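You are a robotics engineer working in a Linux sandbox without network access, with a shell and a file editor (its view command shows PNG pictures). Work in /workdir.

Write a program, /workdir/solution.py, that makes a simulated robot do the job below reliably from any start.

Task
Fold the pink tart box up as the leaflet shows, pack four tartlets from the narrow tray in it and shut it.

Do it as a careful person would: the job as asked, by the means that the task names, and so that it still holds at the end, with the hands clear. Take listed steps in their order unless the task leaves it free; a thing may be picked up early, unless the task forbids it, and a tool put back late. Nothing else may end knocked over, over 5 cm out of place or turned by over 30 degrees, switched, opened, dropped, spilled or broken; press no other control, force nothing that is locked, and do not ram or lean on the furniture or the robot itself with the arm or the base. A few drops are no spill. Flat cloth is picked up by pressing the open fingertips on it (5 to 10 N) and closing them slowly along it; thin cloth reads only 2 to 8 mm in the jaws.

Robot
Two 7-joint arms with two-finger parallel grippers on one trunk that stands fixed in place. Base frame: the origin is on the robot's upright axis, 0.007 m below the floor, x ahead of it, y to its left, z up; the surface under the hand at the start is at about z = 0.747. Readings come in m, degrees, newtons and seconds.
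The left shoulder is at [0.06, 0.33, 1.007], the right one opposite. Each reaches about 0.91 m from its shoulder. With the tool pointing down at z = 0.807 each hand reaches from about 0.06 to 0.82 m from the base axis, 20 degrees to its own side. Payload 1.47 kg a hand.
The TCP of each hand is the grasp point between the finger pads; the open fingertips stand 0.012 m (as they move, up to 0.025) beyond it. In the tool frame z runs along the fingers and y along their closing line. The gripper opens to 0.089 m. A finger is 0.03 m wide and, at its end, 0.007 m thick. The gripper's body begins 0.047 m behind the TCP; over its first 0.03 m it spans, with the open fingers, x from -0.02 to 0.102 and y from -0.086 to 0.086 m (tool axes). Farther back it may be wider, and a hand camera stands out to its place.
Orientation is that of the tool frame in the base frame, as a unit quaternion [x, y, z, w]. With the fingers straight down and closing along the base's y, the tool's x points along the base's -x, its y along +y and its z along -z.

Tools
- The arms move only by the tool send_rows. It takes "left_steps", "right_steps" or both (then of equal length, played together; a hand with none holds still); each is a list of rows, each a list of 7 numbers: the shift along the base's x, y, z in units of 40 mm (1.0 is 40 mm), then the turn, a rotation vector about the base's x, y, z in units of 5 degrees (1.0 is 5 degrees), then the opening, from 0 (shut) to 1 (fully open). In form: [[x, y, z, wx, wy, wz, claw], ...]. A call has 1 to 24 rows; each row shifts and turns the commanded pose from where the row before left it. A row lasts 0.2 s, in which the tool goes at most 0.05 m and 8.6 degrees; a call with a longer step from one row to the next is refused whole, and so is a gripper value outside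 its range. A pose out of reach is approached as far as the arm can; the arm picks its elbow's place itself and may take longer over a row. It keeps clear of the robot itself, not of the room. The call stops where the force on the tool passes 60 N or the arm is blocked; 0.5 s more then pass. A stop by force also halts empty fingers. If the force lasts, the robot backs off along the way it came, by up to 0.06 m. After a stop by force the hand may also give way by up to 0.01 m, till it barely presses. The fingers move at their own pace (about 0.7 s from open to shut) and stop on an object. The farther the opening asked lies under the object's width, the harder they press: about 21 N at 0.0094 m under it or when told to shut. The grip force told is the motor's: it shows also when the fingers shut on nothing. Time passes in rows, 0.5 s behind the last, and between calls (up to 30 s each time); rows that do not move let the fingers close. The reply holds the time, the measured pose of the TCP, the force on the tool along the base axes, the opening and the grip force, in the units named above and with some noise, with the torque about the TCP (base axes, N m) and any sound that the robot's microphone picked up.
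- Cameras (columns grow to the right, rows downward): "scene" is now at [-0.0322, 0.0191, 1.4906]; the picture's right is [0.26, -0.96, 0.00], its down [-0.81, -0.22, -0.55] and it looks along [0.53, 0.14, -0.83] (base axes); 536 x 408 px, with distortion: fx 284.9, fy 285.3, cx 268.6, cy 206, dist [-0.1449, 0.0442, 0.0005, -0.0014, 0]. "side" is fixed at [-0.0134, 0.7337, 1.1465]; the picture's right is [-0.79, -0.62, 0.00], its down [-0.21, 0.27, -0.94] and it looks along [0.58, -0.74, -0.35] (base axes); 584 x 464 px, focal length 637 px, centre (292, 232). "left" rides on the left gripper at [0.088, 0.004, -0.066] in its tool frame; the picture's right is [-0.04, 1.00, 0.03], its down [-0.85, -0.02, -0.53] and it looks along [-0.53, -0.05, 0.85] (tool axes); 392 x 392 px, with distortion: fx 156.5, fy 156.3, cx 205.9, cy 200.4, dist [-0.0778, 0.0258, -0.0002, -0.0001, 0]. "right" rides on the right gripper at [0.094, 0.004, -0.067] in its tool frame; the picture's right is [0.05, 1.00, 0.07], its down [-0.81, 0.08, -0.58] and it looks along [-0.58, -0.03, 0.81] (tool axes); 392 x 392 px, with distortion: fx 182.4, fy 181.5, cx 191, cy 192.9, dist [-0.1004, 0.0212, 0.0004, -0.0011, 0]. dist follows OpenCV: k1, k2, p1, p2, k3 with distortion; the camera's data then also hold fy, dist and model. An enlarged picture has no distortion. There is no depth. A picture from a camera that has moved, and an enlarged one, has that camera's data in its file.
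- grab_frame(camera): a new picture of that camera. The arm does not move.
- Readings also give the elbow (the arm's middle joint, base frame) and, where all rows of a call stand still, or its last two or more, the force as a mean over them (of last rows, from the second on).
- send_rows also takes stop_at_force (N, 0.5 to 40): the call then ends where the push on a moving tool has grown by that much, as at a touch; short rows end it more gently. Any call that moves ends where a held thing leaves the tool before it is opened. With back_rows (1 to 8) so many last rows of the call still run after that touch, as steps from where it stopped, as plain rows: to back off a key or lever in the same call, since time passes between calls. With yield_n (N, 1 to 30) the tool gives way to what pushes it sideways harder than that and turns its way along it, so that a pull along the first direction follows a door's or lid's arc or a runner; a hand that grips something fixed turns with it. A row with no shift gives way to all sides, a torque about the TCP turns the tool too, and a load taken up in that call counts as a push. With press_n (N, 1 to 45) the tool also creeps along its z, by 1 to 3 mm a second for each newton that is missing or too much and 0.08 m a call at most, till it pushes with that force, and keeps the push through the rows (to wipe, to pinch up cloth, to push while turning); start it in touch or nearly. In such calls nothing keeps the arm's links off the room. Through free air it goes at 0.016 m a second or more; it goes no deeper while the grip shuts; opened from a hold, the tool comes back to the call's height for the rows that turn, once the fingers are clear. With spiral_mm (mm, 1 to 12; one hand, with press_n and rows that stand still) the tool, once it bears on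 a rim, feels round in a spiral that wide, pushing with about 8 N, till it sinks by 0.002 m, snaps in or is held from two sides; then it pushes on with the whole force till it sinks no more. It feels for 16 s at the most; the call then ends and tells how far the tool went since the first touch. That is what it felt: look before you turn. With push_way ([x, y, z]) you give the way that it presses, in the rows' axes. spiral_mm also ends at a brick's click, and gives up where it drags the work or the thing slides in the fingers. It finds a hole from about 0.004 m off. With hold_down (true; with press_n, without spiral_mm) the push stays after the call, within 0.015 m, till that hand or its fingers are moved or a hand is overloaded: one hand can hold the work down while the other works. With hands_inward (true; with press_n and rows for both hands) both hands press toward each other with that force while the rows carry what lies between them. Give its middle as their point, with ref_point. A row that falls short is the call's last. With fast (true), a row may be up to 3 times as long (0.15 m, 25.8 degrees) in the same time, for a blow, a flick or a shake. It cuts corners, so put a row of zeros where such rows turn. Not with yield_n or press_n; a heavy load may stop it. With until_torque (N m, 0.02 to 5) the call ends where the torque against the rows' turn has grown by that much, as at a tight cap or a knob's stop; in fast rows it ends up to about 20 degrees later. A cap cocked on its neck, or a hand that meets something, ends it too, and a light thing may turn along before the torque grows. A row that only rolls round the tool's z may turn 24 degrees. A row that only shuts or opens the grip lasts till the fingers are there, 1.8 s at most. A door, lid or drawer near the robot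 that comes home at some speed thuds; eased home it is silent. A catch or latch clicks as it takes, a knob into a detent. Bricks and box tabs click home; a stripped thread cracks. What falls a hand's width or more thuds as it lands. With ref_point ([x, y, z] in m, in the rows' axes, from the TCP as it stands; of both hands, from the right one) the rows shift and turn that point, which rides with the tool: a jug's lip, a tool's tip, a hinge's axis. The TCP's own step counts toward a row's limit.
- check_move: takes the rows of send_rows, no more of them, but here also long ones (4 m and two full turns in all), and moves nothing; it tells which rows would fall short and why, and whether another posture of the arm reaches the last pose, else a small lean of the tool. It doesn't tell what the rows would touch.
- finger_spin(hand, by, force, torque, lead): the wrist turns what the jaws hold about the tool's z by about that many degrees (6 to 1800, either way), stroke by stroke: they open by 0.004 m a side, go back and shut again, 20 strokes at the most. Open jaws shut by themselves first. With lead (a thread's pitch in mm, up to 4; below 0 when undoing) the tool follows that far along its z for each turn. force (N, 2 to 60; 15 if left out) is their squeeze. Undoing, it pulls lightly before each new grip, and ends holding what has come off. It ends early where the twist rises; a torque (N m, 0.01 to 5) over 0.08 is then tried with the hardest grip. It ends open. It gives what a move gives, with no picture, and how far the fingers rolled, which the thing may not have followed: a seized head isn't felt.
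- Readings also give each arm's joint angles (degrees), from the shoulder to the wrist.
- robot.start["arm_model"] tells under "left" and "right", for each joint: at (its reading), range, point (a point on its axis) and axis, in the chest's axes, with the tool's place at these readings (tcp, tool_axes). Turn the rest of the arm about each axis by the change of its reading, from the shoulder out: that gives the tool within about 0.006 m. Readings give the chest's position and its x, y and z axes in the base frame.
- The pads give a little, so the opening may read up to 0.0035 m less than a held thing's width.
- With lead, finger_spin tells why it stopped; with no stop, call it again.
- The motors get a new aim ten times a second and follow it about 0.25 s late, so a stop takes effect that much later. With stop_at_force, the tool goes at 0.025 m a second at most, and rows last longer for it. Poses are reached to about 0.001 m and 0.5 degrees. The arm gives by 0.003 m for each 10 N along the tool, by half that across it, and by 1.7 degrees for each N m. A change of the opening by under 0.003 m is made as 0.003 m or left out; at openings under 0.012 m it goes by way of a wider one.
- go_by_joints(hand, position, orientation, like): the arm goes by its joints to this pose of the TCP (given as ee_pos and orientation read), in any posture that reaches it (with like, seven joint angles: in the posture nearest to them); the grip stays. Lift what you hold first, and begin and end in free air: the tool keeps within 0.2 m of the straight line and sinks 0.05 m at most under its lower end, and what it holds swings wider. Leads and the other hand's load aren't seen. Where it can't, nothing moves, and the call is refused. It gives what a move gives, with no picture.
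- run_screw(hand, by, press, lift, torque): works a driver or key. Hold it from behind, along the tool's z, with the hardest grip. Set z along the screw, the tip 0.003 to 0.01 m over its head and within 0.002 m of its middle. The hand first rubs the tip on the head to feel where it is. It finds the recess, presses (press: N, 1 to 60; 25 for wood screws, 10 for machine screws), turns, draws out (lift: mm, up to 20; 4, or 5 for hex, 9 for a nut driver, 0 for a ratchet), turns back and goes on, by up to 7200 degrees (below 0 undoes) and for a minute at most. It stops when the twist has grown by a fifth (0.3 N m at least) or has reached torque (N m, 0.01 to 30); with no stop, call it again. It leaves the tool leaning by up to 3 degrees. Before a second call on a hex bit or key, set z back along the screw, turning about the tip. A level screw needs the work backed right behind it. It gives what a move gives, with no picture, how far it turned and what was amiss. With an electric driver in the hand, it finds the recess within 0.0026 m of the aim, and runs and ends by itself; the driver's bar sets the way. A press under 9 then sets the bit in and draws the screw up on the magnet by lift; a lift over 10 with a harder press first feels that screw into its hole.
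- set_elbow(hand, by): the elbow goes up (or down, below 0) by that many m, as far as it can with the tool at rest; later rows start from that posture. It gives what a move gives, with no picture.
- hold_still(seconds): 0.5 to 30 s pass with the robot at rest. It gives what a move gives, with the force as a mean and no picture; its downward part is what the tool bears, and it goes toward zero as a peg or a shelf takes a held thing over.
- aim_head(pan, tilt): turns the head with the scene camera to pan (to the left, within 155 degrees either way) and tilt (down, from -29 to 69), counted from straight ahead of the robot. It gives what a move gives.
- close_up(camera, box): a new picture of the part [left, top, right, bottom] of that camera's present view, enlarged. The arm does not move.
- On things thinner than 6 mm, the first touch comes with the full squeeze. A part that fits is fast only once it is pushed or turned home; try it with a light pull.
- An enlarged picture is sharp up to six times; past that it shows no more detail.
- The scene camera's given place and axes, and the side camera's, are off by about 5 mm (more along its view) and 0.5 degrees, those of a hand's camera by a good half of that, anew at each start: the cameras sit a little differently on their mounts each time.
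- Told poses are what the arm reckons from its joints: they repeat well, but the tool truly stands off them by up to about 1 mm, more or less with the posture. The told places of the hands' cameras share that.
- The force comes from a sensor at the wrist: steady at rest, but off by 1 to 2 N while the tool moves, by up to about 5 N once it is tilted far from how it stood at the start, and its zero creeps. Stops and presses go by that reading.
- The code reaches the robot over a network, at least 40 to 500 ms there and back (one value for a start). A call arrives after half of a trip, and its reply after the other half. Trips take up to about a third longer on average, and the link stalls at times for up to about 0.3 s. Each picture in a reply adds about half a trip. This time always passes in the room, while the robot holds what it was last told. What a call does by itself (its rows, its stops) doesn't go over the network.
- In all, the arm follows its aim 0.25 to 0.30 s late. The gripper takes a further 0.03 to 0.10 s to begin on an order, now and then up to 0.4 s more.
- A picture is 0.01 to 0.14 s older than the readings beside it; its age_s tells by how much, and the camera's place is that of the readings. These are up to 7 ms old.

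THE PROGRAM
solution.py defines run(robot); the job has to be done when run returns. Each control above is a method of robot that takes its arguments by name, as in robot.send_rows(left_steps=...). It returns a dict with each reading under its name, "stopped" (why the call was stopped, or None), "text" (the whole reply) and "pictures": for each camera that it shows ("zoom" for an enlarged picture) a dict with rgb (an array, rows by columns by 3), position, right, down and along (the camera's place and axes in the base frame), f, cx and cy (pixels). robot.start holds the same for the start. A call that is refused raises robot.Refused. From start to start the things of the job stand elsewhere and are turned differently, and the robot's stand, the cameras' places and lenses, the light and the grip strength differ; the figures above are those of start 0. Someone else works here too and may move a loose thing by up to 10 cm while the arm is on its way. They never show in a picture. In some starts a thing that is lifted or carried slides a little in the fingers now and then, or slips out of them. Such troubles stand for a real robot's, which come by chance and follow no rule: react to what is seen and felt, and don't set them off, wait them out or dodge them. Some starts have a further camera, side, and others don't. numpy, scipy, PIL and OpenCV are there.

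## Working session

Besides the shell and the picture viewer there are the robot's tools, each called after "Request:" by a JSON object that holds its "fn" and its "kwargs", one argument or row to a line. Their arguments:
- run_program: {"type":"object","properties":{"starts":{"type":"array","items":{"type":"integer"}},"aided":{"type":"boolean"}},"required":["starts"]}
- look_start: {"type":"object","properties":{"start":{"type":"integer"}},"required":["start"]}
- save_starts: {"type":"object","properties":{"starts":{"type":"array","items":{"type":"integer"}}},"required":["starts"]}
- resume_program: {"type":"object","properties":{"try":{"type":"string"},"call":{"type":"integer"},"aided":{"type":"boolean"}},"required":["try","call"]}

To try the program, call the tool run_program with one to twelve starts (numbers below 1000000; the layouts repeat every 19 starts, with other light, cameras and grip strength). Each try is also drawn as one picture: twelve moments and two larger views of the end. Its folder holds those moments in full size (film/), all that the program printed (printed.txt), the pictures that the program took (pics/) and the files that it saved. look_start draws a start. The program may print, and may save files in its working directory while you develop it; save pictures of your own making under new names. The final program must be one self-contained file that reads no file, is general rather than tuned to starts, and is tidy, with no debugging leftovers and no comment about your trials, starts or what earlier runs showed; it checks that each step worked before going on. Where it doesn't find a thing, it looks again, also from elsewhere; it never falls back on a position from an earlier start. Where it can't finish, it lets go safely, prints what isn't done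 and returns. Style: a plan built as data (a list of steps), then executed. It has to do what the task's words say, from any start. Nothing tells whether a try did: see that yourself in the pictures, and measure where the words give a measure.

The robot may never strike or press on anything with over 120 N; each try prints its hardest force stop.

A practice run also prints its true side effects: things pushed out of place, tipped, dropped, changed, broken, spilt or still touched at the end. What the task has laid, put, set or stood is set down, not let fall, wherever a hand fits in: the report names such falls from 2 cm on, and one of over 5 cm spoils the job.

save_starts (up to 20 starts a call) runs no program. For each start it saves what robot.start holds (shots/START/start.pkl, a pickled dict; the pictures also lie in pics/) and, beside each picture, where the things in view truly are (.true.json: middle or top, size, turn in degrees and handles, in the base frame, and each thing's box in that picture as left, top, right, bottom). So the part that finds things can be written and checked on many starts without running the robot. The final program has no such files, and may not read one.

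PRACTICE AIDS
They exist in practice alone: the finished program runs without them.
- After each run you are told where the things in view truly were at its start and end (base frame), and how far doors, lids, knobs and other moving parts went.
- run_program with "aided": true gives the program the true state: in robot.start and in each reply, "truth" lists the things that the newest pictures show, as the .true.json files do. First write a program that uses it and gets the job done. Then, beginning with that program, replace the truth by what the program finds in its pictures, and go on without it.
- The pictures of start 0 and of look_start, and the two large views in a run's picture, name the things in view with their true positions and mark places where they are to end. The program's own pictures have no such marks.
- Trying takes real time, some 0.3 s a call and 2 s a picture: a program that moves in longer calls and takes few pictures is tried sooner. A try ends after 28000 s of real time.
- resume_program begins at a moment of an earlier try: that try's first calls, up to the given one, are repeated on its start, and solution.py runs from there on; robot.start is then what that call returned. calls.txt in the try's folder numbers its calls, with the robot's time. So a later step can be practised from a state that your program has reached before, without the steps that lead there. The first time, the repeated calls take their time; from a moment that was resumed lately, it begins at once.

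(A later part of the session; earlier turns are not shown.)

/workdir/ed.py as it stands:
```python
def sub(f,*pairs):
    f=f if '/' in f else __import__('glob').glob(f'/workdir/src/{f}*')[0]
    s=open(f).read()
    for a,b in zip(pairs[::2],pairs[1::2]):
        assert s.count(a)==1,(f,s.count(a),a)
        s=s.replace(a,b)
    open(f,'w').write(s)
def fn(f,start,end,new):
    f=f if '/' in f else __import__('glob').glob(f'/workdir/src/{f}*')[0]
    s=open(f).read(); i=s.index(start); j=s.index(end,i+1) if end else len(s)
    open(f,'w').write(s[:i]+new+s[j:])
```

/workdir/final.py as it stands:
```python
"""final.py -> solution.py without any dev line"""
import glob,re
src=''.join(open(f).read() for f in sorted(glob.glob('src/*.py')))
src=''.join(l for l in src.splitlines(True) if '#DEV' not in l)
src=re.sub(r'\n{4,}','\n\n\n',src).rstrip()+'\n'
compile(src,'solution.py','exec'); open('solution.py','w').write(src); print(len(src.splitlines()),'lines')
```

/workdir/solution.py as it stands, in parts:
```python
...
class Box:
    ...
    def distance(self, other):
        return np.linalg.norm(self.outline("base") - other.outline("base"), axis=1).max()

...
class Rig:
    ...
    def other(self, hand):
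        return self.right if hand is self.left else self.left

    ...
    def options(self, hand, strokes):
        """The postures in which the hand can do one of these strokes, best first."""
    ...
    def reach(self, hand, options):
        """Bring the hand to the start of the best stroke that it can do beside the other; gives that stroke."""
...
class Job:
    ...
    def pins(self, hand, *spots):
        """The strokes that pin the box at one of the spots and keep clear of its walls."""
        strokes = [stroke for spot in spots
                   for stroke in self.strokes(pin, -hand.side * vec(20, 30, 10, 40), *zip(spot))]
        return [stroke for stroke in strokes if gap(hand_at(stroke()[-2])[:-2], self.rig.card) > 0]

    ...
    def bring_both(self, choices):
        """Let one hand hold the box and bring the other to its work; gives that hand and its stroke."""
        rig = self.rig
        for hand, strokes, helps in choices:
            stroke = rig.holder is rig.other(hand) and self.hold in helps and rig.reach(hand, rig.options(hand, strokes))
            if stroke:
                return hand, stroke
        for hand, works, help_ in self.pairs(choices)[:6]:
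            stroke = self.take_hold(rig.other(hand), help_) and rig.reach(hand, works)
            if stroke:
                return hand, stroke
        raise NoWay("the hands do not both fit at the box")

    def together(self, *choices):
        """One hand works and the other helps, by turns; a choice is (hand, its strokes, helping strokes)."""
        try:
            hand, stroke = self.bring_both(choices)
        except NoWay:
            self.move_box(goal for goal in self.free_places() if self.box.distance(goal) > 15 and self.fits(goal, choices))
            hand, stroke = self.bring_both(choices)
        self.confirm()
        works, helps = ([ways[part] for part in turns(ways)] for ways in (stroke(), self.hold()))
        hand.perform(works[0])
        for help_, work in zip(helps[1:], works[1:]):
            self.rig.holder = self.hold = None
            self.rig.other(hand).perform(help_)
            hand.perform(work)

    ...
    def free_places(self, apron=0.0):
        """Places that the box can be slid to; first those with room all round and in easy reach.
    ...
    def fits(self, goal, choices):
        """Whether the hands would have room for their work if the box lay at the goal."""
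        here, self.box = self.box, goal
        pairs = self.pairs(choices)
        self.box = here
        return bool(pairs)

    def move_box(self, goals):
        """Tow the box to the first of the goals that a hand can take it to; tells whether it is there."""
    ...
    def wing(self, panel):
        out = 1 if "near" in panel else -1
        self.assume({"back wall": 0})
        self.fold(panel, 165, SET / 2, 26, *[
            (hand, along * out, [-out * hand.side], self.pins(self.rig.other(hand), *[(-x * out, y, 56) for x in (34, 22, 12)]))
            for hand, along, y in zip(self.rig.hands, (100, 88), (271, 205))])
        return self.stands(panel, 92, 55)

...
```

View /workdir/v/m.png

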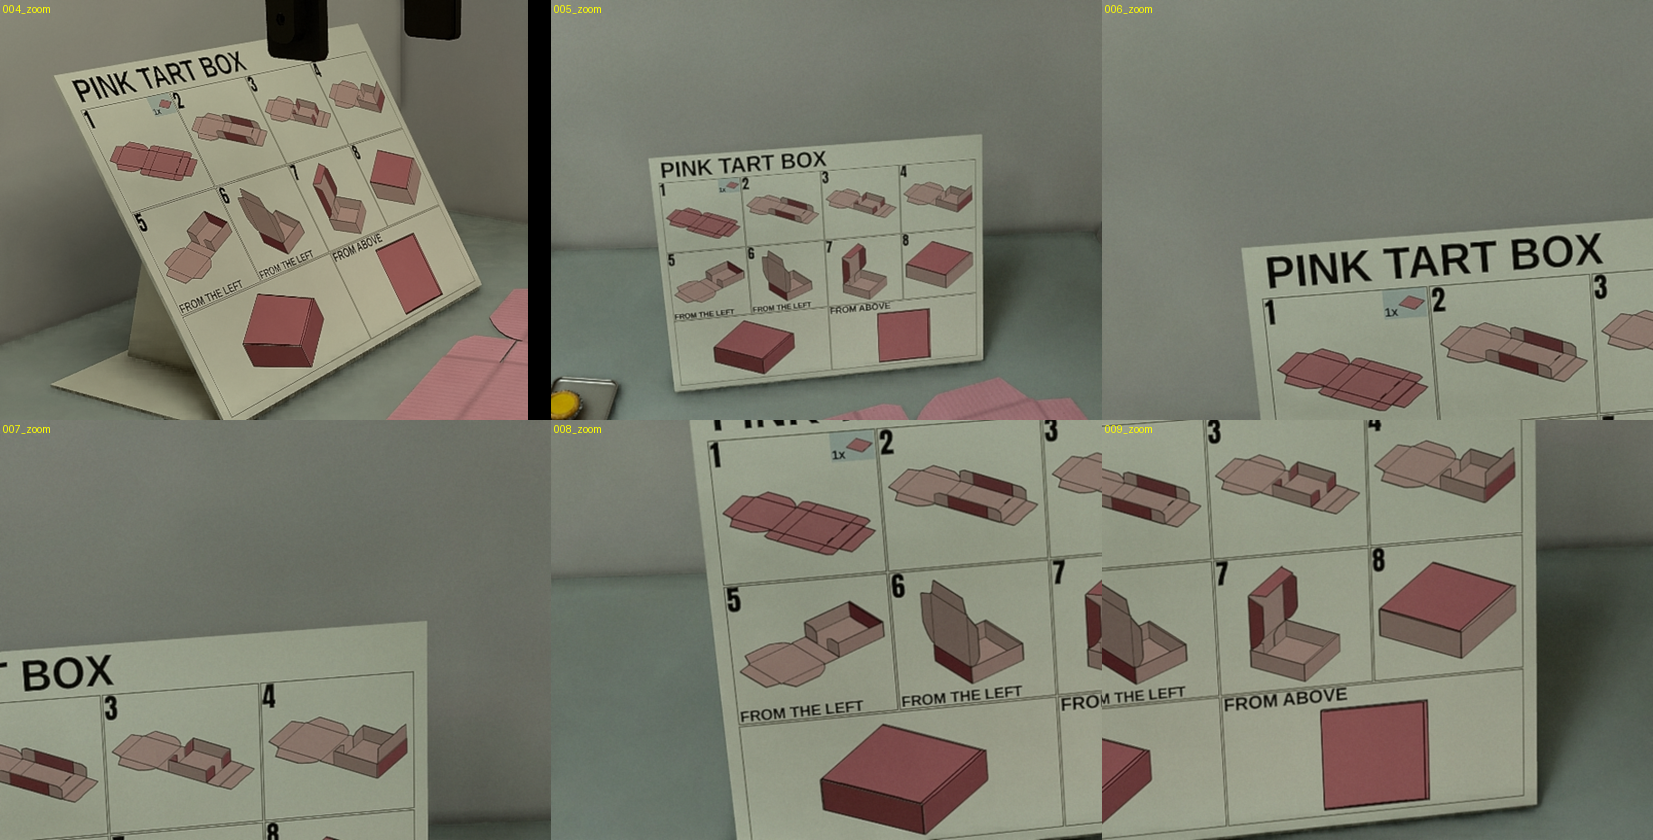

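```bash
cd /workdir && rm -rf src_ctx10 && cp -r src src_ctx10 && python3 - <<'E'
from ed import *
sub('g_job',
'''            stroke = rig.holder is rig.other(hand) and self.hold in helps and rig.reach(hand, rig.options(hand, strokes))
            if stroke:
''','''            held = rig.holder is rig.other(hand) and self.hold in helps
            stroke = held and rig.reach(hand, rig.options(hand, strokes))
            if stroke:
''',
'''            self.move_box(goal for goal in self.free_places() if self.box.distance(goal) > 15 and self.fits(goal, choices))
''','''            self.move_box(goal for goal in self.free_places()
                          if self.box.distance(goal) > 15 and self.fits(goal, choices))
''',
'''            (hand, along * out, [-out * hand.side], self.pins(self.rig.other(hand), *[(-x * out, y, 56) for x in (34, 22, 12)]))
''','''            (hand, along * out, [-out * hand.side],
             self.pins(self.rig.other(hand), *[(-x * out, y, 56) for x in (34, 22, 12)]))
''')
E
python3 final.py && grep -nE 'truth|DEV|open\(|pickle|record|log\(' solution.py; python3 -m pyflakes solution.py 2>&1 | head; cp solution.py /workdir/dev/clean_v1.py
```

```text
1692 lines
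176:    def laid_open(self):
1031:    frame = box.laid_open().crease(panel)
1061:    frame, reach, along = box.laid_open().crease(panel), length(panel), along + aside * toward
python3.13: No module named pyflakes
```

Request:
{"fn": "run_program", "kwargs": {
  "starts": [200,201,202,203,204,205,206,207,208,209]
}}

```text
start 200: the program ran to its end; ended at 1094 s after 600 calls; force stops 0; side effects: none; picture: runs/097_start200/film.png
truly, at the start (base frame, m): pink tart box middle [0.512, -0.034, 0.736], turned 164.0 degrees; tartlet middle [0.616, 0.211, 0.751], turned 111.0 degrees; pink tart box inside top [0.512, -0.035, 0.737], turned 164.0 degrees; tartlet middle [0.349, 0.244, 0.751], turned -143.0 degrees; tartlet middle [0.438, 0.248, 0.751], turned -25.0 degrees; tartlet middle [0.55, 0.221, 0.751], turned 104.0 degrees; pink tart box back wall middle [0.48, -0.146, 0.736], turned to -0.0 degrees (shut 90.0, open 0.0); pink tart box right back ear middle [0.372, -0.114, 0.736], turned to 0.0 degrees (shut 90.0, open 0.0); pink tart box right side middle [0.403, -0.002, 0.736], turned to -0.0 degrees (shut 90.0, open 0.0); pink tart box lid middle [0.449, -0.254, 0.736], turned to 0.0 degrees (shut 90.0, open 0.0); pink tart box left back ear middle [0.588, -0.176, 0.736], turned to 0.0 degrees (shut 90.0, open 0.0); pink tart box right lid wing middle [0.348, -0.229, 0.736], turned to 0.0 degrees (shut 90.0, open 0.0); pink tart box left side middle [0.621, -0.065, 0.736], turned to -0.0 degrees (shut 90.0, open 0.0); pink tart box front wall middle [0.544, 0.079, 0.736], turned to -0.0 degrees (shut 90.0, open 0.0); pink tart box left lid wing middle [0.548, -0.287, 0.736], turned to 0.0 degrees (shut 90.0, open 0.0);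 pink tart box right front ear middle [0.436, 0.109, 0.736], turned to -0.0 degrees (shut 90.0, open 0.0)
truly, at the end (base frame, m): pink tart box middle [0.484, -0.028, 0.736], turned -178.0 degrees; tartlet middle [0.522, -0.061, 0.749], turned 78.0 degrees; pink tart box inside top [0.484, -0.029, 0.737], turned -178.0 degrees; tartlet middle [0.517, 0.011, 0.749], turned 61.0 degrees; tartlet middle [0.451, -0.062, 0.749], turned 12.0 degrees; tartlet middle [0.445, 0.009, 0.749], turned -96.0 degrees; drip tray middle [0.371, 0.454, 0.744], turned -84.0 degrees; seal ring middle [0.367, 0.332, 0.739], turned -57.0 degrees; plunger spring middle [0.479, 0.396, 0.748], turned -85.0 degrees; pump barrel middle [0.491, 0.343, 0.761], turned -57.0 degrees; plunger knob middle [0.532, 0.454, 0.749], turned 103.0 degrees; pump plunger middle [0.602, 0.44, 0.795], turned -95.0 degrees; custard pump stand middle [0.523, 0.601, 0.773], turned -65.0 degrees; narrow tray middle [0.495, 0.229, 0.739], turned -94.0 degrees; pump nozzle middle [0.607, 0.495, 0.764], turned -95.0 degrees; pump parts holder middle [0.604, 0.468, 0.747], turned -95.0 degrees
truly, parts that move: pink tart box back wall turns from 90 (shut) to 0 (open) degrees: -0 at the start, -0.8 to 90.4 on the way, 88.6 at the end; pink tart box right back ear turns from 90 (shut) to 0 (open) degrees: 0 at the start, -27.7 to 151.2 on the way, 89.5 at the end; pink tart box right side turns from 90 (shut) to 0 (open) degrees: -0 at the start, -0 to 149.9 on the way, 89.4 at the end; pink tart box lid turns from 90 (shut) to 0 (open) degrees: 0 at the start, -2.2 to 93 on the way, 93 at the end; pink tart box left back ear turns from 90 (shut) to 0 (open) degrees: 0 at the start, -27.7 to 148.8 on the way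, 89.5 at the end; pink tart box right lid wing turns from 90 (shut) to 0 (open) degrees: 0 at the start, 0 to 162.1 on the way, 91.8 at the end; pink tart box left side turns from 90 (shut) to 0 (open) degrees: -0 at the start, -0 to 149.3 on the way, 89.4 at the end; pink tart box front wall turns from 90 (shut) to 0 (open) degrees: -0 at the start, -0 to 90.6 on the way, 89.5 at the end
The box is packed and shut.

start 201: the program ran to its end; ended at 1006 s after 665 calls; force stops 0; side effects: party tart was dropped, not set down; tartlet was let fall 5 cm into its place; picture: runs/097_start201/film.png
truly, at the start (base frame, m): pink tart box middle [0.546, -0.11, 0.74], turned 162.0 degrees; tartlet middle [0.605, 0.213, 0.755], turned -137.0 degrees; pink tart box inside top [0.545, -0.111, 0.741], turned 162.0 degrees; tartlet middle [0.498, 0.227, 0.755], turned 152.0 degrees; tartlet middle [0.422, 0.225, 0.755], turned 169.0 degrees; tartlet middle [0.68, 0.172, 0.755], turned -52.0 degrees; pink tart box right side middle [0.438, -0.075, 0.74], turned to -0.0 degrees (shut 90.0, open 0.0); pink tart box right back ear middle [0.402, -0.185, 0.74], turned to 0.0 degrees (shut 90.0, open 0.0); pump barrel middle [0.482, 0.323, 0.765], turned -42.0 degrees; pink tart box back wall middle [0.509, -0.221, 0.74], turned to -0.0 degrees (shut 90.0, open 0.0); plunger knob middle [0.508, 0.386, 0.753], turned 118.0 degrees; seal ring middle [0.36, 0.336, 0.743], turned -58.0 degrees; pink tart box right front ear middle [0.474, 0.036, 0.74], turned to -0.0 degrees (shut 90.0, open 0.0); pink tart box right lid wing middle [0.374, -0.3, 0.74], turned to 0.0 degrees (shut 90.0, open 0.0); plunger spring middle [0.573, 0.327, 0.752], turned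 -119.0 degrees; pink tart box front wall middle [0.582, 0.001, 0.74], turned to -0.0 degrees (shut 90.0, open 0.0)
truly, at the end (base frame, m): pink tart box middle [0.492, -0.044, 0.74], turned -178.0 degrees; tartlet middle [0.527, -0.076, 0.753], turned -25.0 degrees; pink tart box inside top [0.492, -0.045, 0.741], turned -178.0 degrees; tartlet middle [0.526, -0.006, 0.753], turned 179.0 degrees; tartlet middle [0.428, 0.221, 0.778], turned 161.0 degrees; tartlet middle [0.421, 0.224, 0.755], turned 170.0 degrees; pink tart box lid flap middle [0.501, -0.339, 0.863], turned to 56.1 degrees (shut 90.0, open 0.0); pink tart box right lid wing middle [0.416, -0.256, 0.824], turned to 91.0 degrees (shut 90.0, open 0.0); seal ring middle [0.36, 0.336, 0.743], turned -58.0 degrees; drip tray middle [0.404, 0.494, 0.748], turned -68.0 degrees; pump barrel middle [0.482, 0.323, 0.765], turned -42.0 degrees; pink tart box lid middle [0.499, -0.259, 0.803], turned to -1.5 degrees (shut 90.0, open 0.0); plunger knob middle [0.508, 0.386, 0.753], turned 118.0 degrees; pink tart box left lid wing middle [0.58, -0.25, 0.824], turned to 91.3 degrees (shut 90.0, open 0.0); pump nozzle middle [0.606, 0.467, 0.768], turned -58.0 degrees; plunger spring middle [0.573, 0.327, 0.752], turned -119.0 degrees
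truly, parts that move: pink tart box right side turns from 90 (shut) to 0 (open) degrees: -0 at the start, -0 to 151.5 on the way, 89.5 at the end; pink tart box right back ear turns from 90 (shut) to 0 (open) degrees: 0 at the start, -33.9 to 151 on the way, 87.7 at the end; pink tart box back wall turns from 90 (shut) to 0 (open) degrees: -0 at the start, -0.6 to 87.4 on the way, 27.4 at the end; pink tart box right front ear turns from 90 (shut) to 0 (open) degrees: -0 at the start, -34 to 153.3 on the way, 89.6 at the end; pink tart box right lid wing turns from 90 (shut) to 0 (open) degrees: 0 at the start, 0 to 162.2 on the way, 91 at the end; pink tart box front wall turns from 90 (shut) to 0 (open) degrees: -0 at the start, -0 to 90.6 on the way, 89.5 at the end; pink tart box lid turns from 90 (shut) to 0 (open) degrees: 0 at the start, -1.6 to 7.5 on the way, -1.5 at the end; pink tart box inner wall turns from 90 (shut) to 0 (open) degrees: -0 at the start, -0 to 126.8 on the way, 91.3 at the end
peel the near wing: the left hand does not feel the card
pack tartlet 3: the left hand stopped in row 8 (left hand): the held thing left the tool; the commanded pose is now the measured one
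pack tartlet 3: the left hand stopped in row 8 (left hand): the held thing left the tool; the commanded pose is now the measured one
pack tartlet 3: the tartlet is not where it should be
pack tartlet 3: no further tartlet is to be seen
pack tartlet 3: no further tartlet is to be seen
pack tartlet 3: no further tartlet is to be seen
Not done: pack tartlet 3; pack tartlet 4; shut the lid

start 202: the program ran to its end; ended at 1519 s after 1010 calls; force stops 0; side effects: none; picture: runs/097_start202/film.png
truly, at the start (base frame, m): pink tart box middle [0.527, -0.195, 0.74], turned -175.0 degrees; tartlet middle [0.478, 0.125, 0.755], turned -68.0 degrees; pink tart box inside top [0.527, -0.197, 0.741], turned -175.0 degrees; tartlet middle [0.616, 0.15, 0.755], turned 0.0 degrees; tartlet middle [0.533, 0.156, 0.755], turned -179.0 degrees; tartlet middle [0.711, 0.155, 0.755], turned -173.0 degrees; pump barrel middle [0.498, 0.242, 0.765], turned -75.0 degrees; plunger spring middle [0.502, 0.312, 0.752], turned -118.0 degrees; seal ring middle [0.371, 0.29, 0.743], turned -56.0 degrees; plunger knob middle [0.542, 0.374, 0.752], turned 111.0 degrees; drip tray middle [0.42, 0.389, 0.748], turned -83.0 degrees; narrow tray middle [0.583, 0.162, 0.743], turned -82.0 degrees; pump plunger middle [0.637, 0.369, 0.799], turned -89.0 degrees; pink tart box right side middle [0.414, -0.205, 0.74], turned to -0.0 degrees (shut 90.0, open 0.0); pink tart box right front ear middle [0.405, -0.089, 0.74], turned to -0.0 degrees (shut 90.0, open 0.0); pump nozzle middle [0.636, 0.424, 0.768], turned -89.0 degrees
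truly, at the end (base frame, m): pink tart box middle [0.514, -0.128, 0.74], turned -178.0 degrees; tartlet middle [0.549, -0.16, 0.753], turned -77.0 degrees; pink tart box inside top [0.514, -0.129, 0.741], turned -178.0 degrees; tartlet middle [0.547, -0.089, 0.753], turned 58.0 degrees; tartlet middle [0.481, -0.163, 0.753], turned 178.0 degrees; tartlet middle [0.476, -0.093, 0.753], turned -100.0 degrees; drip tray middle [0.42, 0.389, 0.748], turned -83.0 degrees; seal ring middle [0.371, 0.29, 0.743], turned -56.0 degrees; plunger spring middle [0.502, 0.312, 0.752], turned -118.0 degrees; custard pump stand middle [0.514, 0.539, 0.777], turned -133.0 degrees; pink tart box right back ear middle [0.46, -0.217, 0.767], turned to 89.7 degrees (shut 90.0, open 0.0); plunger knob middle [0.542, 0.374, 0.752], turned 111.0 degrees; hopper lid middle [0.365, 0.649, 0.752], turned -101.0 degrees; pump barrel middle [0.498, 0.242, 0.765], turned -75.0 degrees; pink tart box back wall middle [0.517, -0.218, 0.767], turned to 90.2 degrees (shut 90.0, open 0.0); pink tart box right lid wing middle [0.432, -0.131, 0.77], turned to 91.6 degrees (shut 90.0, open 0.0)
truly, parts that move: pink tart box right side turns from 90 (shut) to 0 (open) degrees: -0 at the start, -0 to 150.3 on the way, 89.3 at the end; pink tart box right front ear turns from 90 (shut) to 0 (open) degrees: -0 at the start, -27.9 to 149.1 on the way, 89.8 at the end; pink tart box inner wall turns from 90 (shut) to 0 (open) degrees: -0 at the start, -0 to 125.3 on the way, 99.4 at the end; pink tart box front wall turns from 90 (shut) to 0 (open) degrees: -0 at the start, -0 to 90.5 on the way, 89.6 at the end; pink tart box right back ear turns from 90 (shut) to 0 (open) degrees: 0 at the start, -27.8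 to 145.8 on the way, 89.7 at the end; pink tart box wall top turns from 90 (shut) to 0 (open) degrees: -0 at the start, -1.8 to 89.7 on the way, 79.7 at the end; pink tart box back wall turns from 90 (shut) to 0 (open) degrees: -0 at the start, -1.8 to 90.4 on the way, 90.2 at the end; pink tart box right lid wing turns from 90 (shut) to 0 (open) degrees: 0 at the start, 0 to 163.3 on the way, 91.6 at the end
peel the near side: the left hand does not feel the card
peel the near side: the left hand does not feel the card
peel the near side: the left hand does not feel the card
raise the near side: the near side stays flat
peel the near side: the left hand does not feel the card
peel the near side: the left hand does not feel the card
peel the near side: the left hand does not feel the card
raise the near side: the near side stays flat
peel the near side: the left hand does not feel the card
peel the near side: the left hand does not feel the card
peel the near side: the left hand does not feel the card
raise the near side: the near side stays flat
peel the near side: the left hand does not feel the card
peel the near side: the left hand does not feel the card
pack tartlet 1: the left hand stopped in row 4 (left hand): the held thing left the tool; the commanded pose is now the measured one
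The box is packed and shut.

start 203: the program ran to its end; ended at 1152 s after 604 calls; force stops 0; side effects: none; picture: runs/097_start203/film.png
truly, at the start (base frame, m): pink tart box middle [0.511, -0.254, 0.744], turned 138.0 degrees; tartlet middle [0.507, 0.191, 0.758], turned 43.0 degrees; pink tart box inside top [0.51, -0.255, 0.745], turned 138.0 degrees; tartlet middle [0.435, 0.196, 0.758], turned -133.0 degrees; tartlet middle [0.584, 0.191, 0.758], turned 52.0 degrees; tartlet middle [0.344, 0.195, 0.758], turned 10.0 degrees; pink tart box right front ear middle [0.505, -0.092, 0.744], turned to -0.0 degrees (shut 90.0, open 0.0); pink tart box right side middle [0.427, -0.179, 0.744], turned to -0.0 degrees (shut 90.0, open 0.0); pump barrel middle [0.412, 0.308, 0.768], turned -81.0 degrees; plunger spring middle [0.467, 0.293, 0.756], turned -47.0 degrees; pink tart box front wall middle [0.589, -0.168, 0.744], turned to -0.0 degrees (shut 90.0, open 0.0); pink tart box wall top middle [0.609, -0.146, 0.744], turned to -0.0 degrees (shut 90.0, open 0.0); narrow tray middle [0.469, 0.18, 0.747], turned 90.0 degrees; pink tart box inner wall middle [0.628, -0.125, 0.744], turned to -0.0 degrees (shut 90.0, open 0.0); plunger knob middle [0.462, 0.38, 0.756], turned 56.0 degrees; seal ring middle [0.348, 0.357, 0.747], turned -44.0 degrees
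truly, at the end (base frame, m): pink tart box middle [0.479, -0.053, 0.744], turned -178.0 degrees; tartlet middle [0.513, -0.085, 0.756], turned 19.0 degrees; pink tart box inside top [0.479, -0.054, 0.745], turned -178.0 degrees; tartlet middle [0.509, -0.018, 0.756], turned 101.0 degrees; tartlet middle [0.442, -0.09, 0.756], turned -97.0 degrees; tartlet middle [0.439, -0.019, 0.756], turned -42.0 degrees; drip tray middle [0.35, 0.449, 0.752], turned -97.0 degrees; seal ring middle [0.348, 0.357, 0.747], turned -44.0 degrees; pump barrel middle [0.412, 0.308, 0.768], turned -81.0 degrees; plunger knob middle [0.462, 0.38, 0.756], turned 56.0 degrees; plunger spring middle [0.467, 0.293, 0.756], turned -47.0 degrees; custard pump stand middle [0.483, 0.574, 0.779], turned -105.0 degrees; pump plunger middle [0.559, 0.369, 0.801], turned -104.0 degrees; pump nozzle middle [0.572, 0.421, 0.771], turned -104.0 degrees; pump parts holder middle [0.566, 0.395, 0.754], turned -104.0 degrees; pink tart box right back ear middle [0.425, -0.143, 0.771], turned to 89.5 degrees (shut 90.0, open 0.0)
truly, parts that move: pink tart box right front ear turns from 90 (shut) to 0 (open) degrees: -0 at the start, -27.7 to 154.7 on the way, 89.6 at the end; pink tart box right side turns from 90 (shut) to 0 (open) degrees: -0 at the start, -0 to 150.2 on the way, 89.4 at the end; pink tart box front wall turns from 90 (shut) to 0 (open) degrees: -0 at the start, -0 to 90.5 on the way, 89.5 at the end; pink tart box wall top turns from 90 (shut) to 0 (open) degrees: -0 at the start, -2.9 to 88.6 on the way, 86.9 at the end; pink tart box inner wall turns from 90 (shut) to 0 (open) degrees: -0 at the start, -0.1 to 126.8 on the way, 92.3 at the end; pink tart box right back ear turns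 from 90 (shut) to 0 (open) degrees: 0 at the start, -27.7 to 152 on the way, 89.5 at the end; pink tart box back wall turns from 90 (shut) to 0 (open) degrees: -0 at the start, -1.1 to 90.4 on the way, 88.8 at the end; pink tart box right lid wing turns from 90 (shut) to 0 (open) degrees: 0 at the start, 0 to 163.2 on the way, 92.5 at the end
The box is packed and shut.

start 204: the program ran to its end; ended at 1044 s after 668 calls; force stops 0; side effects: party tart was dropped, not set down; tartlet was let fall 5 cm into its place; picture: runs/097_start204/film.png
truly, at the start (base frame, m): pink tart box middle [0.508, -0.249, 0.749], turned -175.0 degrees; tartlet middle [0.574, 0.067, 0.763], turned -80.0 degrees; pink tart box inside top [0.508, -0.251, 0.75], turned -175.0 degrees; tartlet middle [0.754, 0.022, 0.763], turned -7.0 degrees; tartlet middle [0.474, 0.08, 0.763], turned 70.0 degrees; tartlet middle [0.647, 0.027, 0.763], turned 102.0 degrees; pump barrel middle [0.45, 0.177, 0.774], turned -131.0 degrees; seal ring middle [0.384, 0.182, 0.752], turned -128.0 degrees; plunger spring middle [0.547, 0.191, 0.761], turned -79.0 degrees; pink tart box right side middle [0.395, -0.259, 0.749], turned to -0.0 degrees (shut 90.0, open 0.0); plunger knob middle [0.51, 0.318, 0.762], turned 88.0 degrees; drip tray middle [0.405, 0.318, 0.757], turned -90.0 degrees; pink tart box right front ear middle [0.385, -0.143, 0.749], turned to -0.0 degrees (shut 90.0, open 0.0); pump plunger middle [0.629, 0.26, 0.809], turned -100.0 degrees; pink tart box right back ear middle [0.405, -0.374, 0.749], turned to 0.0 degrees (shut 90.0, open 0.0); pink tart box front wall middle [0.498, -0.133, 0.749], turned to -0.0 degrees (shut 90.0, open 0.0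)
truly, at the end (base frame, m): pink tart box middle [0.499, -0.212, 0.749], turned -178.0 degrees; tartlet middle [0.664, -0.1, 0.759], turned -9.0 degrees; pink tart box inside top [0.499, -0.214, 0.75], turned -178.0 degrees; tartlet middle [0.474, 0.08, 0.763], turned 70.0 degrees; tartlet middle [0.647, 0.027, 0.763], turned 102.0 degrees; tartlet middle [0.574, 0.067, 0.763], turned -80.0 degrees; pink tart box right lid wing middle [0.423, -0.416, 0.842], turned to 91.2 degrees (shut 90.0, open 0.0); pink tart box lid flap middle [0.507, -0.494, 0.892], turned to 56.2 degrees (shut 90.0, open 0.0); pink tart box lid middle [0.505, -0.422, 0.822], turned to 4.0 degrees (shut 90.0, open 0.0); pink tart box right back ear middle [0.444, -0.303, 0.777], turned to 86.6 degrees (shut 90.0, open 0.0); drip tray middle [0.405, 0.318, 0.757], turned -90.0 degrees; pink tart box left lid wing middle [0.587, -0.411, 0.842], turned to 91.1 degrees (shut 90.0, open 0.0); pink tart box right side middle [0.412, -0.215, 0.777], turned to 88.8 degrees (shut 90.0, open 0.0); pink tart box back wall middle [0.502, -0.326, 0.763], turned to 28.8 degrees (shut 90.0, open 0.0); plunger knob middle [0.51, 0.318, 0.762], turned 88.0 degrees; hopper lid middle [0.422, 0.638, 0.761], turned -56.0 degrees
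truly, parts that move: pink tart box right side turns from 90 (shut) to 0 (open) degrees: -0 at the start, -0 to 150 on the way, 88.8 at the end; pink tart box right front ear turns from 90 (shut) to 0 (open) degrees: -0 at the start, -27.7 to 151.4 on the way, 87.3 at the end; pink tart box right back ear turns from 90 (shut) to 0 (open) degrees: 0 at the start, -27.7 to 150.8 on the way, 86.6 at the end; pink tart box front wall turns from 90 (shut) to 0 (open) degrees: -0 at the start, -0 to 90.5 on the way, 48.9 at the end; pink tart box inner wall turns from 90 (shut) to 0 (open) degrees: -0 at the start, -0 to 127.1 on the way, 65.7 at the end; pink tart box wall top turns from 90 (shut) to 0 (open) degrees: -0 at the start, -2.6 to 87.9 on the way, 45.4 at the end; pink tart box left side turns from 90 (shut) to 0 (open) degrees: -0 at the start, -0 to 149.4 on the way, 84.9 at the end; pink tart box back wall turns from 90 (shut) to 0 (open) degrees: -0 at the start, -3.9 to 84.5 on the way, 28.8 at the end
make room before the box: the box has been moved
pack tartlet 1: the box has been moved
pack tartlet 1: the left hand stopped in row 11 (left hand): the held thing left the tool; the commanded pose is now the measured one
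pack tartlet 1: the tartlet is not where it should be
pack tartlet 1: the left hand stopped in row 3 (left hand): the held thing left the tool; the commanded pose is now the measured one
pack tartlet 1: the left hand stopped in row 3 (left hand): the held thing left the tool; the commanded pose is now the measured one
pack tartlet 1: the left hand stopped in row 3 (left hand): the held thing left the tool; the commanded pose is now the measured one
Not done: pack tartlet 1; pack tartlet 2; pack tartlet 3; pack tartlet 4; shut the lid

start 205: the program ran to its end; ended at 1008 s after 607 calls; force stops 0; side effects: none; picture: runs/097_start205/film.png
truly, at the start (base frame, m): pink tart box middle [0.413, -0.188, 0.74], turned 160.0 degrees; tartlet middle [0.436, 0.126, 0.754], turned 173.0 degrees; pink tart box inside top [0.413, -0.189, 0.741], turned 160.0 degrees; tartlet middle [0.367, 0.137, 0.754], turned -114.0 degrees; tartlet middle [0.549, 0.11, 0.754], turned -145.0 degrees; tartlet middle [0.595, 0.064, 0.754], turned 5.0 degrees; pink tart box left side middle [0.52, -0.226, 0.74], turned to -0.0 degrees (shut 90.0, open 0.0); pink tart box front wall middle [0.452, -0.078, 0.74], turned to -0.0 degrees (shut 90.0, open 0.0); pink tart box right side middle [0.307, -0.151, 0.74], turned to -0.0 degrees (shut 90.0, open 0.0); pink tart box back wall middle [0.374, -0.298, 0.74], turned to -0.0 degrees (shut 90.0, open 0.0); pink tart box wall top middle [0.462, -0.051, 0.74], turned to -0.0 degrees (shut 90.0, open 0.0); pump barrel middle [0.446, 0.246, 0.765], turned -79.0 degrees; pink tart box left front ear middle [0.558, -0.116, 0.74], turned to -0.0 degrees (shut 90.0, open 0.0); pink tart box left back ear middle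 [0.481, -0.335, 0.74], turned to 0.0 degrees (shut 90.0, open 0.0); pink tart box right front ear middle [0.346, -0.041, 0.74], turned to -0.0 degrees (shut 90.0, open 0.0); pink tart box inner wall middle [0.472, -0.023, 0.74], turned to -0.0 degrees (shut 90.0, open 0.0)
truly, at the end (base frame, m): pink tart box middle [0.476, -0.143, 0.74], turned -178.0 degrees; tartlet middle [0.511, -0.176, 0.752], turned 13.0 degrees; pink tart box inside top [0.476, -0.144, 0.741], turned -178.0 degrees; tartlet middle [0.508, -0.108, 0.752], turned 172.0 degrees; tartlet middle [0.441, -0.18, 0.752], turned -129.0 degrees; tartlet middle [0.437, -0.109, 0.752], turned -146.0 degrees; drip tray middle [0.397, 0.368, 0.748], turned -98.0 degrees; seal ring middle [0.388, 0.284, 0.743], turned -89.0 degrees; pink tart box right back ear middle [0.422, -0.232, 0.767], turned to 89.5 degrees (shut 90.0, open 0.0); pump barrel middle [0.446, 0.246, 0.765], turned -79.0 degrees; pink tart box back wall middle [0.479, -0.233, 0.767], turned to 87.8 degrees (shut 90.0, open 0.0); plunger knob middle [0.524, 0.321, 0.753], turned 107.0 degrees; custard pump stand middle [0.542, 0.496, 0.777], turned -142.0 degrees; hopper lid middle [0.43, 0.643, 0.752], turned -124.0 degrees; pink tart box right lid wing middle [0.394, -0.148, 0.771], turned to 91.8 degrees (shut 90.0, open 0.0); pink tart box right side middle [0.389, -0.146, 0.767], turned to 89.4 degrees (shut 90.0, open 0.0)
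truly, parts that move: pink tart box left side turns from 90 (shut) to 0 (open) degrees: -0 at the start, -0 to 149.9 on the way, 89.5 at the end; pink tart box front wall turns from 90 (shut) to 0 (open) degrees: -0 at the start, -0 to 90.5 on the way, 89.5 at the end; pink tart box right side turns from 90 (shut) to 0 (open) degrees: -0 at the start, -0 to 150.5 on the way, 89.4 at the end; pink tart box back wall turns from 90 (shut) to 0 (open) degrees: -0 at the start, -1 to 90.4 on the way, 87.8 at the end; pink tart box wall top turns from 90 (shut) to 0 (open) degrees: -0 at the start, -2.3 to 93.2 on the way, 91.6 at the end; pink tart box left front ear turns from 90 (shut) to 0 (open) degrees: -0 at the start, -27.7 to 148.5 on the way, 89.6 at the end; pink tart box left back ear turns from 90 (shut) to 0 (open) degrees: 0 at the start, -27.7 to 148.9 on the way, 89.5 at the end; pink tart box right front ear turns from 90 (shut) to 0 (open) degrees: -0 at the start, -28.9 to 151.1 on the way, 89.6 at the end
The box is packed and shut.

start 206: the program ran to its end; ended at 1067 s after 604 calls; force stops 0; side effects: party tart broken; picture: runs/097_start206/film.png
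truly, at the start (base frame, m): pink tart box middle [0.408, -0.065, 0.747], turned 168.0 degrees; tartlet middle [0.452, 0.212, 0.762], turned 70.0 degrees; pink tart box inside top [0.408, -0.066, 0.748], turned 168.0 degrees; tartlet middle [0.551, 0.243, 0.762], turned 173.0 degrees; tartlet middle [0.315, 0.229, 0.762], turned -106.0 degrees; tartlet middle [0.4, 0.241, 0.762], turned -166.0 degrees; pink tart box left side middle [0.519, -0.088, 0.747], turned to -0.0 degrees (shut 90.0, open 0.0); pink tart box left front ear middle [0.543, 0.026, 0.747], turned to -0.0 degrees (shut 90.0, open 0.0); pink tart box front wall middle [0.432, 0.05, 0.747], turned to -0.0 degrees (shut 90.0, open 0.0); pink tart box wall top middle [0.438, 0.078, 0.747], turned to -0.0 degrees (shut 90.0, open 0.0); pink tart box inner wall middle [0.444, 0.107, 0.747], turned to -0.0 degrees (shut 90.0, open 0.0); tart box leaflet middle [0.769, 0.015, 0.879], turned -93.0 degrees; pump plunger middle [0.451, 0.413, 0.803], turned -99.0 degrees; pink tart box left back ear middle [0.495, -0.201, 0.747], turned to 0.0 degrees (shut 90.0, open 0.0); pump barrel middle [0.371, 0.337, 0.77], turned -112.0 degrees; plunger spring middle [0.423, 0.331, 0.758], turned -31.0 degrees
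truly, at the end (base frame, m): pink tart box middle [0.483, -0.037, 0.747], turned -177.0 degrees; tartlet middle [0.517, -0.069, 0.76], turned -139.0 degrees; pink tart box inside top [0.483, -0.039, 0.748], turned -177.0 degrees; tartlet middle [0.514, 0.001, 0.76], turned 148.0 degrees; tartlet middle [0.447, -0.073, 0.76], turned -109.0 degrees; tartlet middle [0.444, -0.002, 0.76], turned -38.0 degrees; plunger knob middle [0.369, 0.437, 0.759], turned 122.0 degrees; pump barrel middle [0.371, 0.337, 0.77], turned -112.0 degrees; pump plunger middle [0.451, 0.413, 0.803], turned -99.0 degrees; seal ring middle [0.242, 0.395, 0.75], turned -108.0 degrees; drip tray middle [0.299, 0.489, 0.755], turned -44.0 degrees; pump nozzle middle [0.458, 0.464, 0.773], turned -99.0 degrees; pink tart box right back ear middle [0.43, -0.128, 0.774], turned to 89.5 degrees (shut 90.0, open 0.0); plunger spring middle [0.423, 0.331, 0.758], turned -31.0 degrees; pump parts holder middle [0.454, 0.438, 0.757], turned -99.0 degrees; pink tart box back wall middle [0.487, -0.128, 0.774], turned to 87.9 degrees (shut 90.0, open 0.0)
truly, parts that move: pink tart box left side turns from 90 (shut) to 0 (open) degrees: -0 at the start, -0 to 149.9 on the way, 89.5 at the end; pink tart box left front ear turns from 90 (shut) to 0 (open) degrees: -0 at the start, -27.7 to 147.9 on the way, 89.6 at the end; pink tart box front wall turns from 90 (shut) to 0 (open) degrees: -0 at the start, -0 to 90.6 on the way, 89.5 at the end; pink tart box wall top turns from 90 (shut) to 0 (open) degrees: -0 at the start, -2.2 to 92.3 on the way, 90.7 at the end; pink tart box inner wall turns from 90 (shut) to 0 (open) degrees: -0 at the start, -0.1 to 126.9 on the way, 88.6 at the end; pink tart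 box left back ear turns from 90 (shut) to 0 (open) degrees: 0 at the start, -27.7 to 148.9 on the way, 89.5 at the end; pink tart box right front ear turns from 90 (shut) to 0 (open) degrees: -0 at the start, -33.4 to 152.2 on the way, 89.6 at the end; pink tart box back wall turns from 90 (shut) to 0 (open) degrees: -0 at the start, -0.5 to 90.4 on the way, 87.9 at the end
The box is packed and shut.

start 207: the program ran to its end; ended at 1115 s after 616 calls; force stops 0; side effects: none; picture: runs/097_start207/film.png
truly, at the start (base frame, m): pink tart box middle [0.467, -0.129, 0.746], turned -174.0 degrees; tartlet middle [0.563, 0.166, 0.761], turned 151.0 degrees; pink tart box inside top [0.467, -0.13, 0.747], turned -174.0 degrees; tartlet middle [0.493, 0.144, 0.761], turned -30.0 degrees; tartlet middle [0.407, 0.14, 0.761], turned 58.0 degrees; tartlet middle [0.655, 0.143, 0.761], turned 22.0 degrees; pump barrel middle [0.428, 0.242, 0.771], turned -37.0 degrees; plunger spring middle [0.502, 0.286, 0.758], turned -126.0 degrees; pump plunger middle [0.599, 0.303, 0.805], turned -54.0 degrees; narrow tray middle [0.519, 0.15, 0.749], turned -83.0 degrees; pump nozzle middle [0.567, 0.347, 0.774], turned -54.0 degrees; pump parts holder middle [0.583, 0.325, 0.757], turned -54.0 degrees; seal ring middle [0.332, 0.281, 0.749], turned -125.0 degrees; plunger knob middle [0.493, 0.397, 0.759], turned 61.0 degrees; pink tart box inner wall middle [0.449, 0.045, 0.746], turned to -0.0 degrees (shut 90.0, open 0.0); drip tray middle [0.355, 0.376, 0.754], turned -99.0 degrees
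truly, at the end (base frame, m): pink tart box middle [0.482, -0.105, 0.746], turned -177.0 degrees; tartlet middle [0.519, -0.134, 0.759], turned 30.0 degrees; pink tart box inside top [0.482, -0.107, 0.747], turned -177.0 degrees; tartlet middle [0.515, -0.064, 0.759], turned -170.0 degrees; tartlet middle [0.448, -0.139, 0.759], turned 28.0 degrees; tartlet middle [0.444, -0.069, 0.759], turned 7.0 degrees; drip tray middle [0.355, 0.376, 0.754], turned -99.0 degrees; seal ring middle [0.332, 0.281, 0.749], turned -125.0 degrees; plunger knob middle [0.493, 0.397, 0.759], turned 61.0 degrees; custard pump stand middle [0.486, 0.51, 0.783], turned -96.0 degrees; pump barrel middle [0.428, 0.242, 0.771], turned -37.0 degrees; hopper lid middle [0.33, 0.628, 0.758], turned -84.0 degrees; pink tart box right back ear middle [0.429, -0.196, 0.773], turned to 89.7 degrees (shut 90.0, open 0.0); plunger spring middle [0.502, 0.286, 0.758], turned -126.0 degrees; pump nozzle middle [0.567, 0.347, 0.774], turned -54.0 degrees; pink tart box back wall middle [0.487, -0.196, 0.773], turned to 88.1 degrees (shut 90.0, open 0.0)
truly, parts that move: pink tart box inner wall turns from 90 (shut) to 0 (open) degrees: -0 at the start, -0.1 to 138 on the way, 88.9 at the end; pink tart box wall top turns from 90 (shut) to 0 (open) degrees: -0 at the start, -2.3 to 91.9 on the way, 90.3 at the end; pink tart box right front ear turns from 90 (shut) to 0 (open) degrees: -0 at the start, -29.5 to 148.3 on the way, 89.6 at the end; pink tart box front wall turns from 90 (shut) to 0 (open) degrees: -0 at the start, -0 to 90.6 on the way, 89.5 at the end; pink tart box right side turns from 90 (shut) to 0 (open) degrees: -0 at the start, -0 to 150.6 on the way, 89.5 at the end; pink tart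 box left side turns from 90 (shut) to 0 (open) degrees: -0 at the start, -0 to 149.7 on the way, 89.5 at the end; pink tart box right back ear turns from 90 (shut) to 0 (open) degrees: 0 at the start, -29.5 to 151.7 on the way, 89.7 at the end; pink tart box back wall turns from 90 (shut) to 0 (open) degrees: -0 at the start, -3.8 to 90.4 on the way, 88.1 at the end
The box is packed and shut.

start 208: the program ran to its end; ended at 1016 s after 614 calls; force stops 0; side effects: none; picture: runs/097_start208/film.png
truly, at the start (base frame, m): pink tart box middle [0.462, -0.143, 0.74], turned -162.0 degrees; tartlet middle [0.58, 0.167, 0.754], turned 50.0 degrees; pink tart box inside top [0.463, -0.144, 0.741], turned -162.0 degrees; tartlet middle [0.483, 0.128, 0.754], turned -5.0 degrees; tartlet middle [0.339, 0.116, 0.754], turned -2.0 degrees; tartlet middle [0.41, 0.149, 0.754], turned -7.0 degrees; pump plunger middle [0.504, 0.29, 0.798], turned -119.0 degrees; pump nozzle middle [0.531, 0.338, 0.767], turned -119.0 degrees; plunger knob middle [0.46, 0.361, 0.752], turned 37.0 degrees; pump parts holder middle [0.518, 0.314, 0.75], turned -119.0 degrees; plunger spring middle [0.424, 0.271, 0.751], turned -49.0 degrees; pump barrel middle [0.383, 0.221, 0.764], turned -50.0 degrees; pink tart box front wall middle [0.426, -0.032, 0.74], turned to -0.0 degrees (shut 90.0, open 0.0); pink tart box wall top middle [0.417, -0.004, 0.74], turned to -0.0 degrees (shut 90.0, open 0.0); pink tart box left side middle [0.57, -0.108, 0.74], turned to -0.0 degrees (shut 90.0, open 0.0); pink tart box left front ear middle [0.533, 0.003, 0.74], turned to -0.0 degrees (shut 90.0, open 0.0)
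truly, at the end (base frame, m): pink tart box middle [0.487, -0.122, 0.74], turned -179.0 degrees; tartlet middle [0.522, -0.157, 0.752], turned 97.0 degrees; pink tart box inside top [0.487, -0.123, 0.741], turned -179.0 degrees; tartlet middle [0.521, -0.084, 0.752], turned 51.0 degrees; tartlet middle [0.453, -0.157, 0.752], turned -32.0 degrees; tartlet middle [0.452, -0.089, 0.752], turned -36.0 degrees; drip tray middle [0.325, 0.383, 0.747], turned -59.0 degrees; custard pump stand middle [0.438, 0.498, 0.776], turned -146.0 degrees; plunger knob middle [0.46, 0.361, 0.752], turned 37.0 degrees; hopper lid middle [0.274, 0.589, 0.751], turned -39.0 degrees; plunger spring middle [0.424, 0.271, 0.751], turned -49.0 degrees; pump barrel middle [0.383, 0.221, 0.764], turned -50.0 degrees; pump plunger middle [0.504, 0.29, 0.798], turned -119.0 degrees; seal ring middle [0.32, 0.219, 0.742], turned -85.0 degrees; pump nozzle middle [0.531, 0.338, 0.767], turned -119.0 degrees; pink tart box right back ear middle [0.431, -0.21, 0.767], turned to 90.1 degrees (shut 90.0, open 0.0)
truly, parts that move: pink tart box front wall turns from 90 (shut) to 0 (open) degrees: -0 at the start, -0 to 90.5 on the way, 89.5 at the end; pink tart box wall top turns from 90 (shut) to 0 (open) degrees: -0 at the start, -2.4 to 90.1 on the way, 88.5 at the end; pink tart box left side turns from 90 (shut) to 0 (open) degrees: -0 at the start, -0 to 149.8 on the way, 89.3 at the end; pink tart box left front ear turns from 90 (shut) to 0 (open) degrees: -0 at the start, -27.7 to 148.8 on the way, 89.6 at the end; pink tart box inner wall turns from 90 (shut) to 0 (open) degrees: -0 at the start, -0.1 to 126.3 on the way, 90.8 at the end; pink tart box right side turns from 90 (shut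) to 0 (open) degrees: -0 at the start, -0 to 149.9 on the way, 89.3 at the end; pink tart box right front ear turns from 90 (shut) to 0 (open) degrees: -0 at the start, -27.7 to 149.3 on the way, 89.6 at the end; pink tart box right back ear turns from 90 (shut) to 0 (open) degrees: 0 at the start, -27.7 to 148.7 on the way, 90.1 at the end
The box is packed and shut.

start 209: the program ran to its end; ended at 970 s after 584 calls; force stops 0; side effects: none; picture: runs/097_start209/film.png
truly, at the start (base frame, m): pink tart box middle [0.437, -0.048, 0.748], turned -161.0 degrees; tartlet middle [0.451, 0.305, 0.762], turned 161.0 degrees; pink tart box inside top [0.437, -0.049, 0.749], turned -161.0 degrees; tartlet middle [0.525, 0.272, 0.762], turned -20.0 degrees; tartlet middle [0.379, 0.278, 0.762], turned 145.0 degrees; tartlet middle [0.593, 0.288, 0.762], turned 19.0 degrees; pump plunger middle [0.542, 0.444, 0.804], turned -82.0 degrees; pump nozzle middle [0.535, 0.496, 0.774], turned -82.0 degrees; plunger spring middle [0.455, 0.381, 0.759], turned -77.0 degrees; plunger knob middle [0.464, 0.517, 0.759], turned 103.0 degrees; pump barrel middle [0.347, 0.425, 0.771], turned -139.0 degrees; pump parts holder middle [0.539, 0.47, 0.758], turned -82.0 degrees; narrow tray middle [0.492, 0.284, 0.751], turned -95.0 degrees; seal ring middle [0.29, 0.365, 0.751], turned -45.0 degrees; pink tart box right side middle [0.33, -0.085, 0.748], turned to -0.0 degrees (shut 90.0, open 0.0); pink tart box front wall middle [0.399, 0.062, 0.748], turned to -0.0 degrees (shut 90.0, open 0.0)
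truly, at the end (base frame, m): pink tart box middle [0.479, -0.019, 0.748], turned -177.0 degrees; tartlet middle [0.513, -0.048, 0.76], turned -33.0 degrees; pink tart box inside top [0.479, -0.02, 0.749], turned -177.0 degrees; tartlet middle [0.512, 0.02, 0.76], turned -101.0 degrees; tartlet middle [0.445, -0.054, 0.76], turned 179.0 degrees; tartlet middle [0.441, 0.017, 0.76], turned -166.0 degrees; pump barrel middle [0.347, 0.425, 0.771], turned -139.0 degrees; seal ring middle [0.29, 0.365, 0.751], turned -45.0 degrees; drip tray middle [0.287, 0.539, 0.755], turned -83.0 degrees; pink tart box right back ear middle [0.426, -0.109, 0.775], turned to 89.5 degrees (shut 90.0, open 0.0); plunger spring middle [0.455, 0.381, 0.759], turned -77.0 degrees; plunger knob middle [0.464, 0.517, 0.759], turned 103.0 degrees; pink tart box back wall middle [0.484, -0.109, 0.775], turned to 87.9 degrees (shut 90.0, open 0.0); pump plunger middle [0.542, 0.444, 0.804], turned -82.0 degrees; pump nozzle middle [0.535, 0.496, 0.774], turned -82.0 degrees; pink tart box right lid wing middle [0.397, -0.025, 0.777], turned to 90.3 degrees (shut 90.0, open 0.0)
truly, parts that move: pink tart box right side turns from 90 (shut) to 0 (open) degrees: -0 at the start, -0 to 150 on the way, 89.6 at the end; pink tart box front wall turns from 90 (shut) to 0 (open) degrees: -0 at the start, -0 to 90.5 on the way, 89.5 at the end; pink tart box inner wall turns from 90 (shut) to 0 (open) degrees: -0 at the start, -0 to 126.1 on the way, 85.7 at the end; pink tart box wall top turns from 90 (shut) to 0 (open) degrees: -0 at the start, -0 to 95.2 on the way, 93.5 at the end; pink tart box left front ear turns from 90 (shut) to 0 (open) degrees: -0 at the start, -25.3 to 145.5 on the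 way, 89.6 at the end; pink tart box right front ear turns from 90 (shut) to 0 (open) degrees: -0 at the start, -27.7 to 152.3 on the way, 89.6 at the end; pink tart box left side turns from 90 (shut) to 0 (open) degrees: -0 at the start, -0 to 148.3 on the way, 89.6 at the end; pink tart box right back ear turns from 90 (shut) to 0 (open) degrees: 0 at the start, -27.7 to 150.5 on the way, 89.5 at the end
The box is packed and shut.
```

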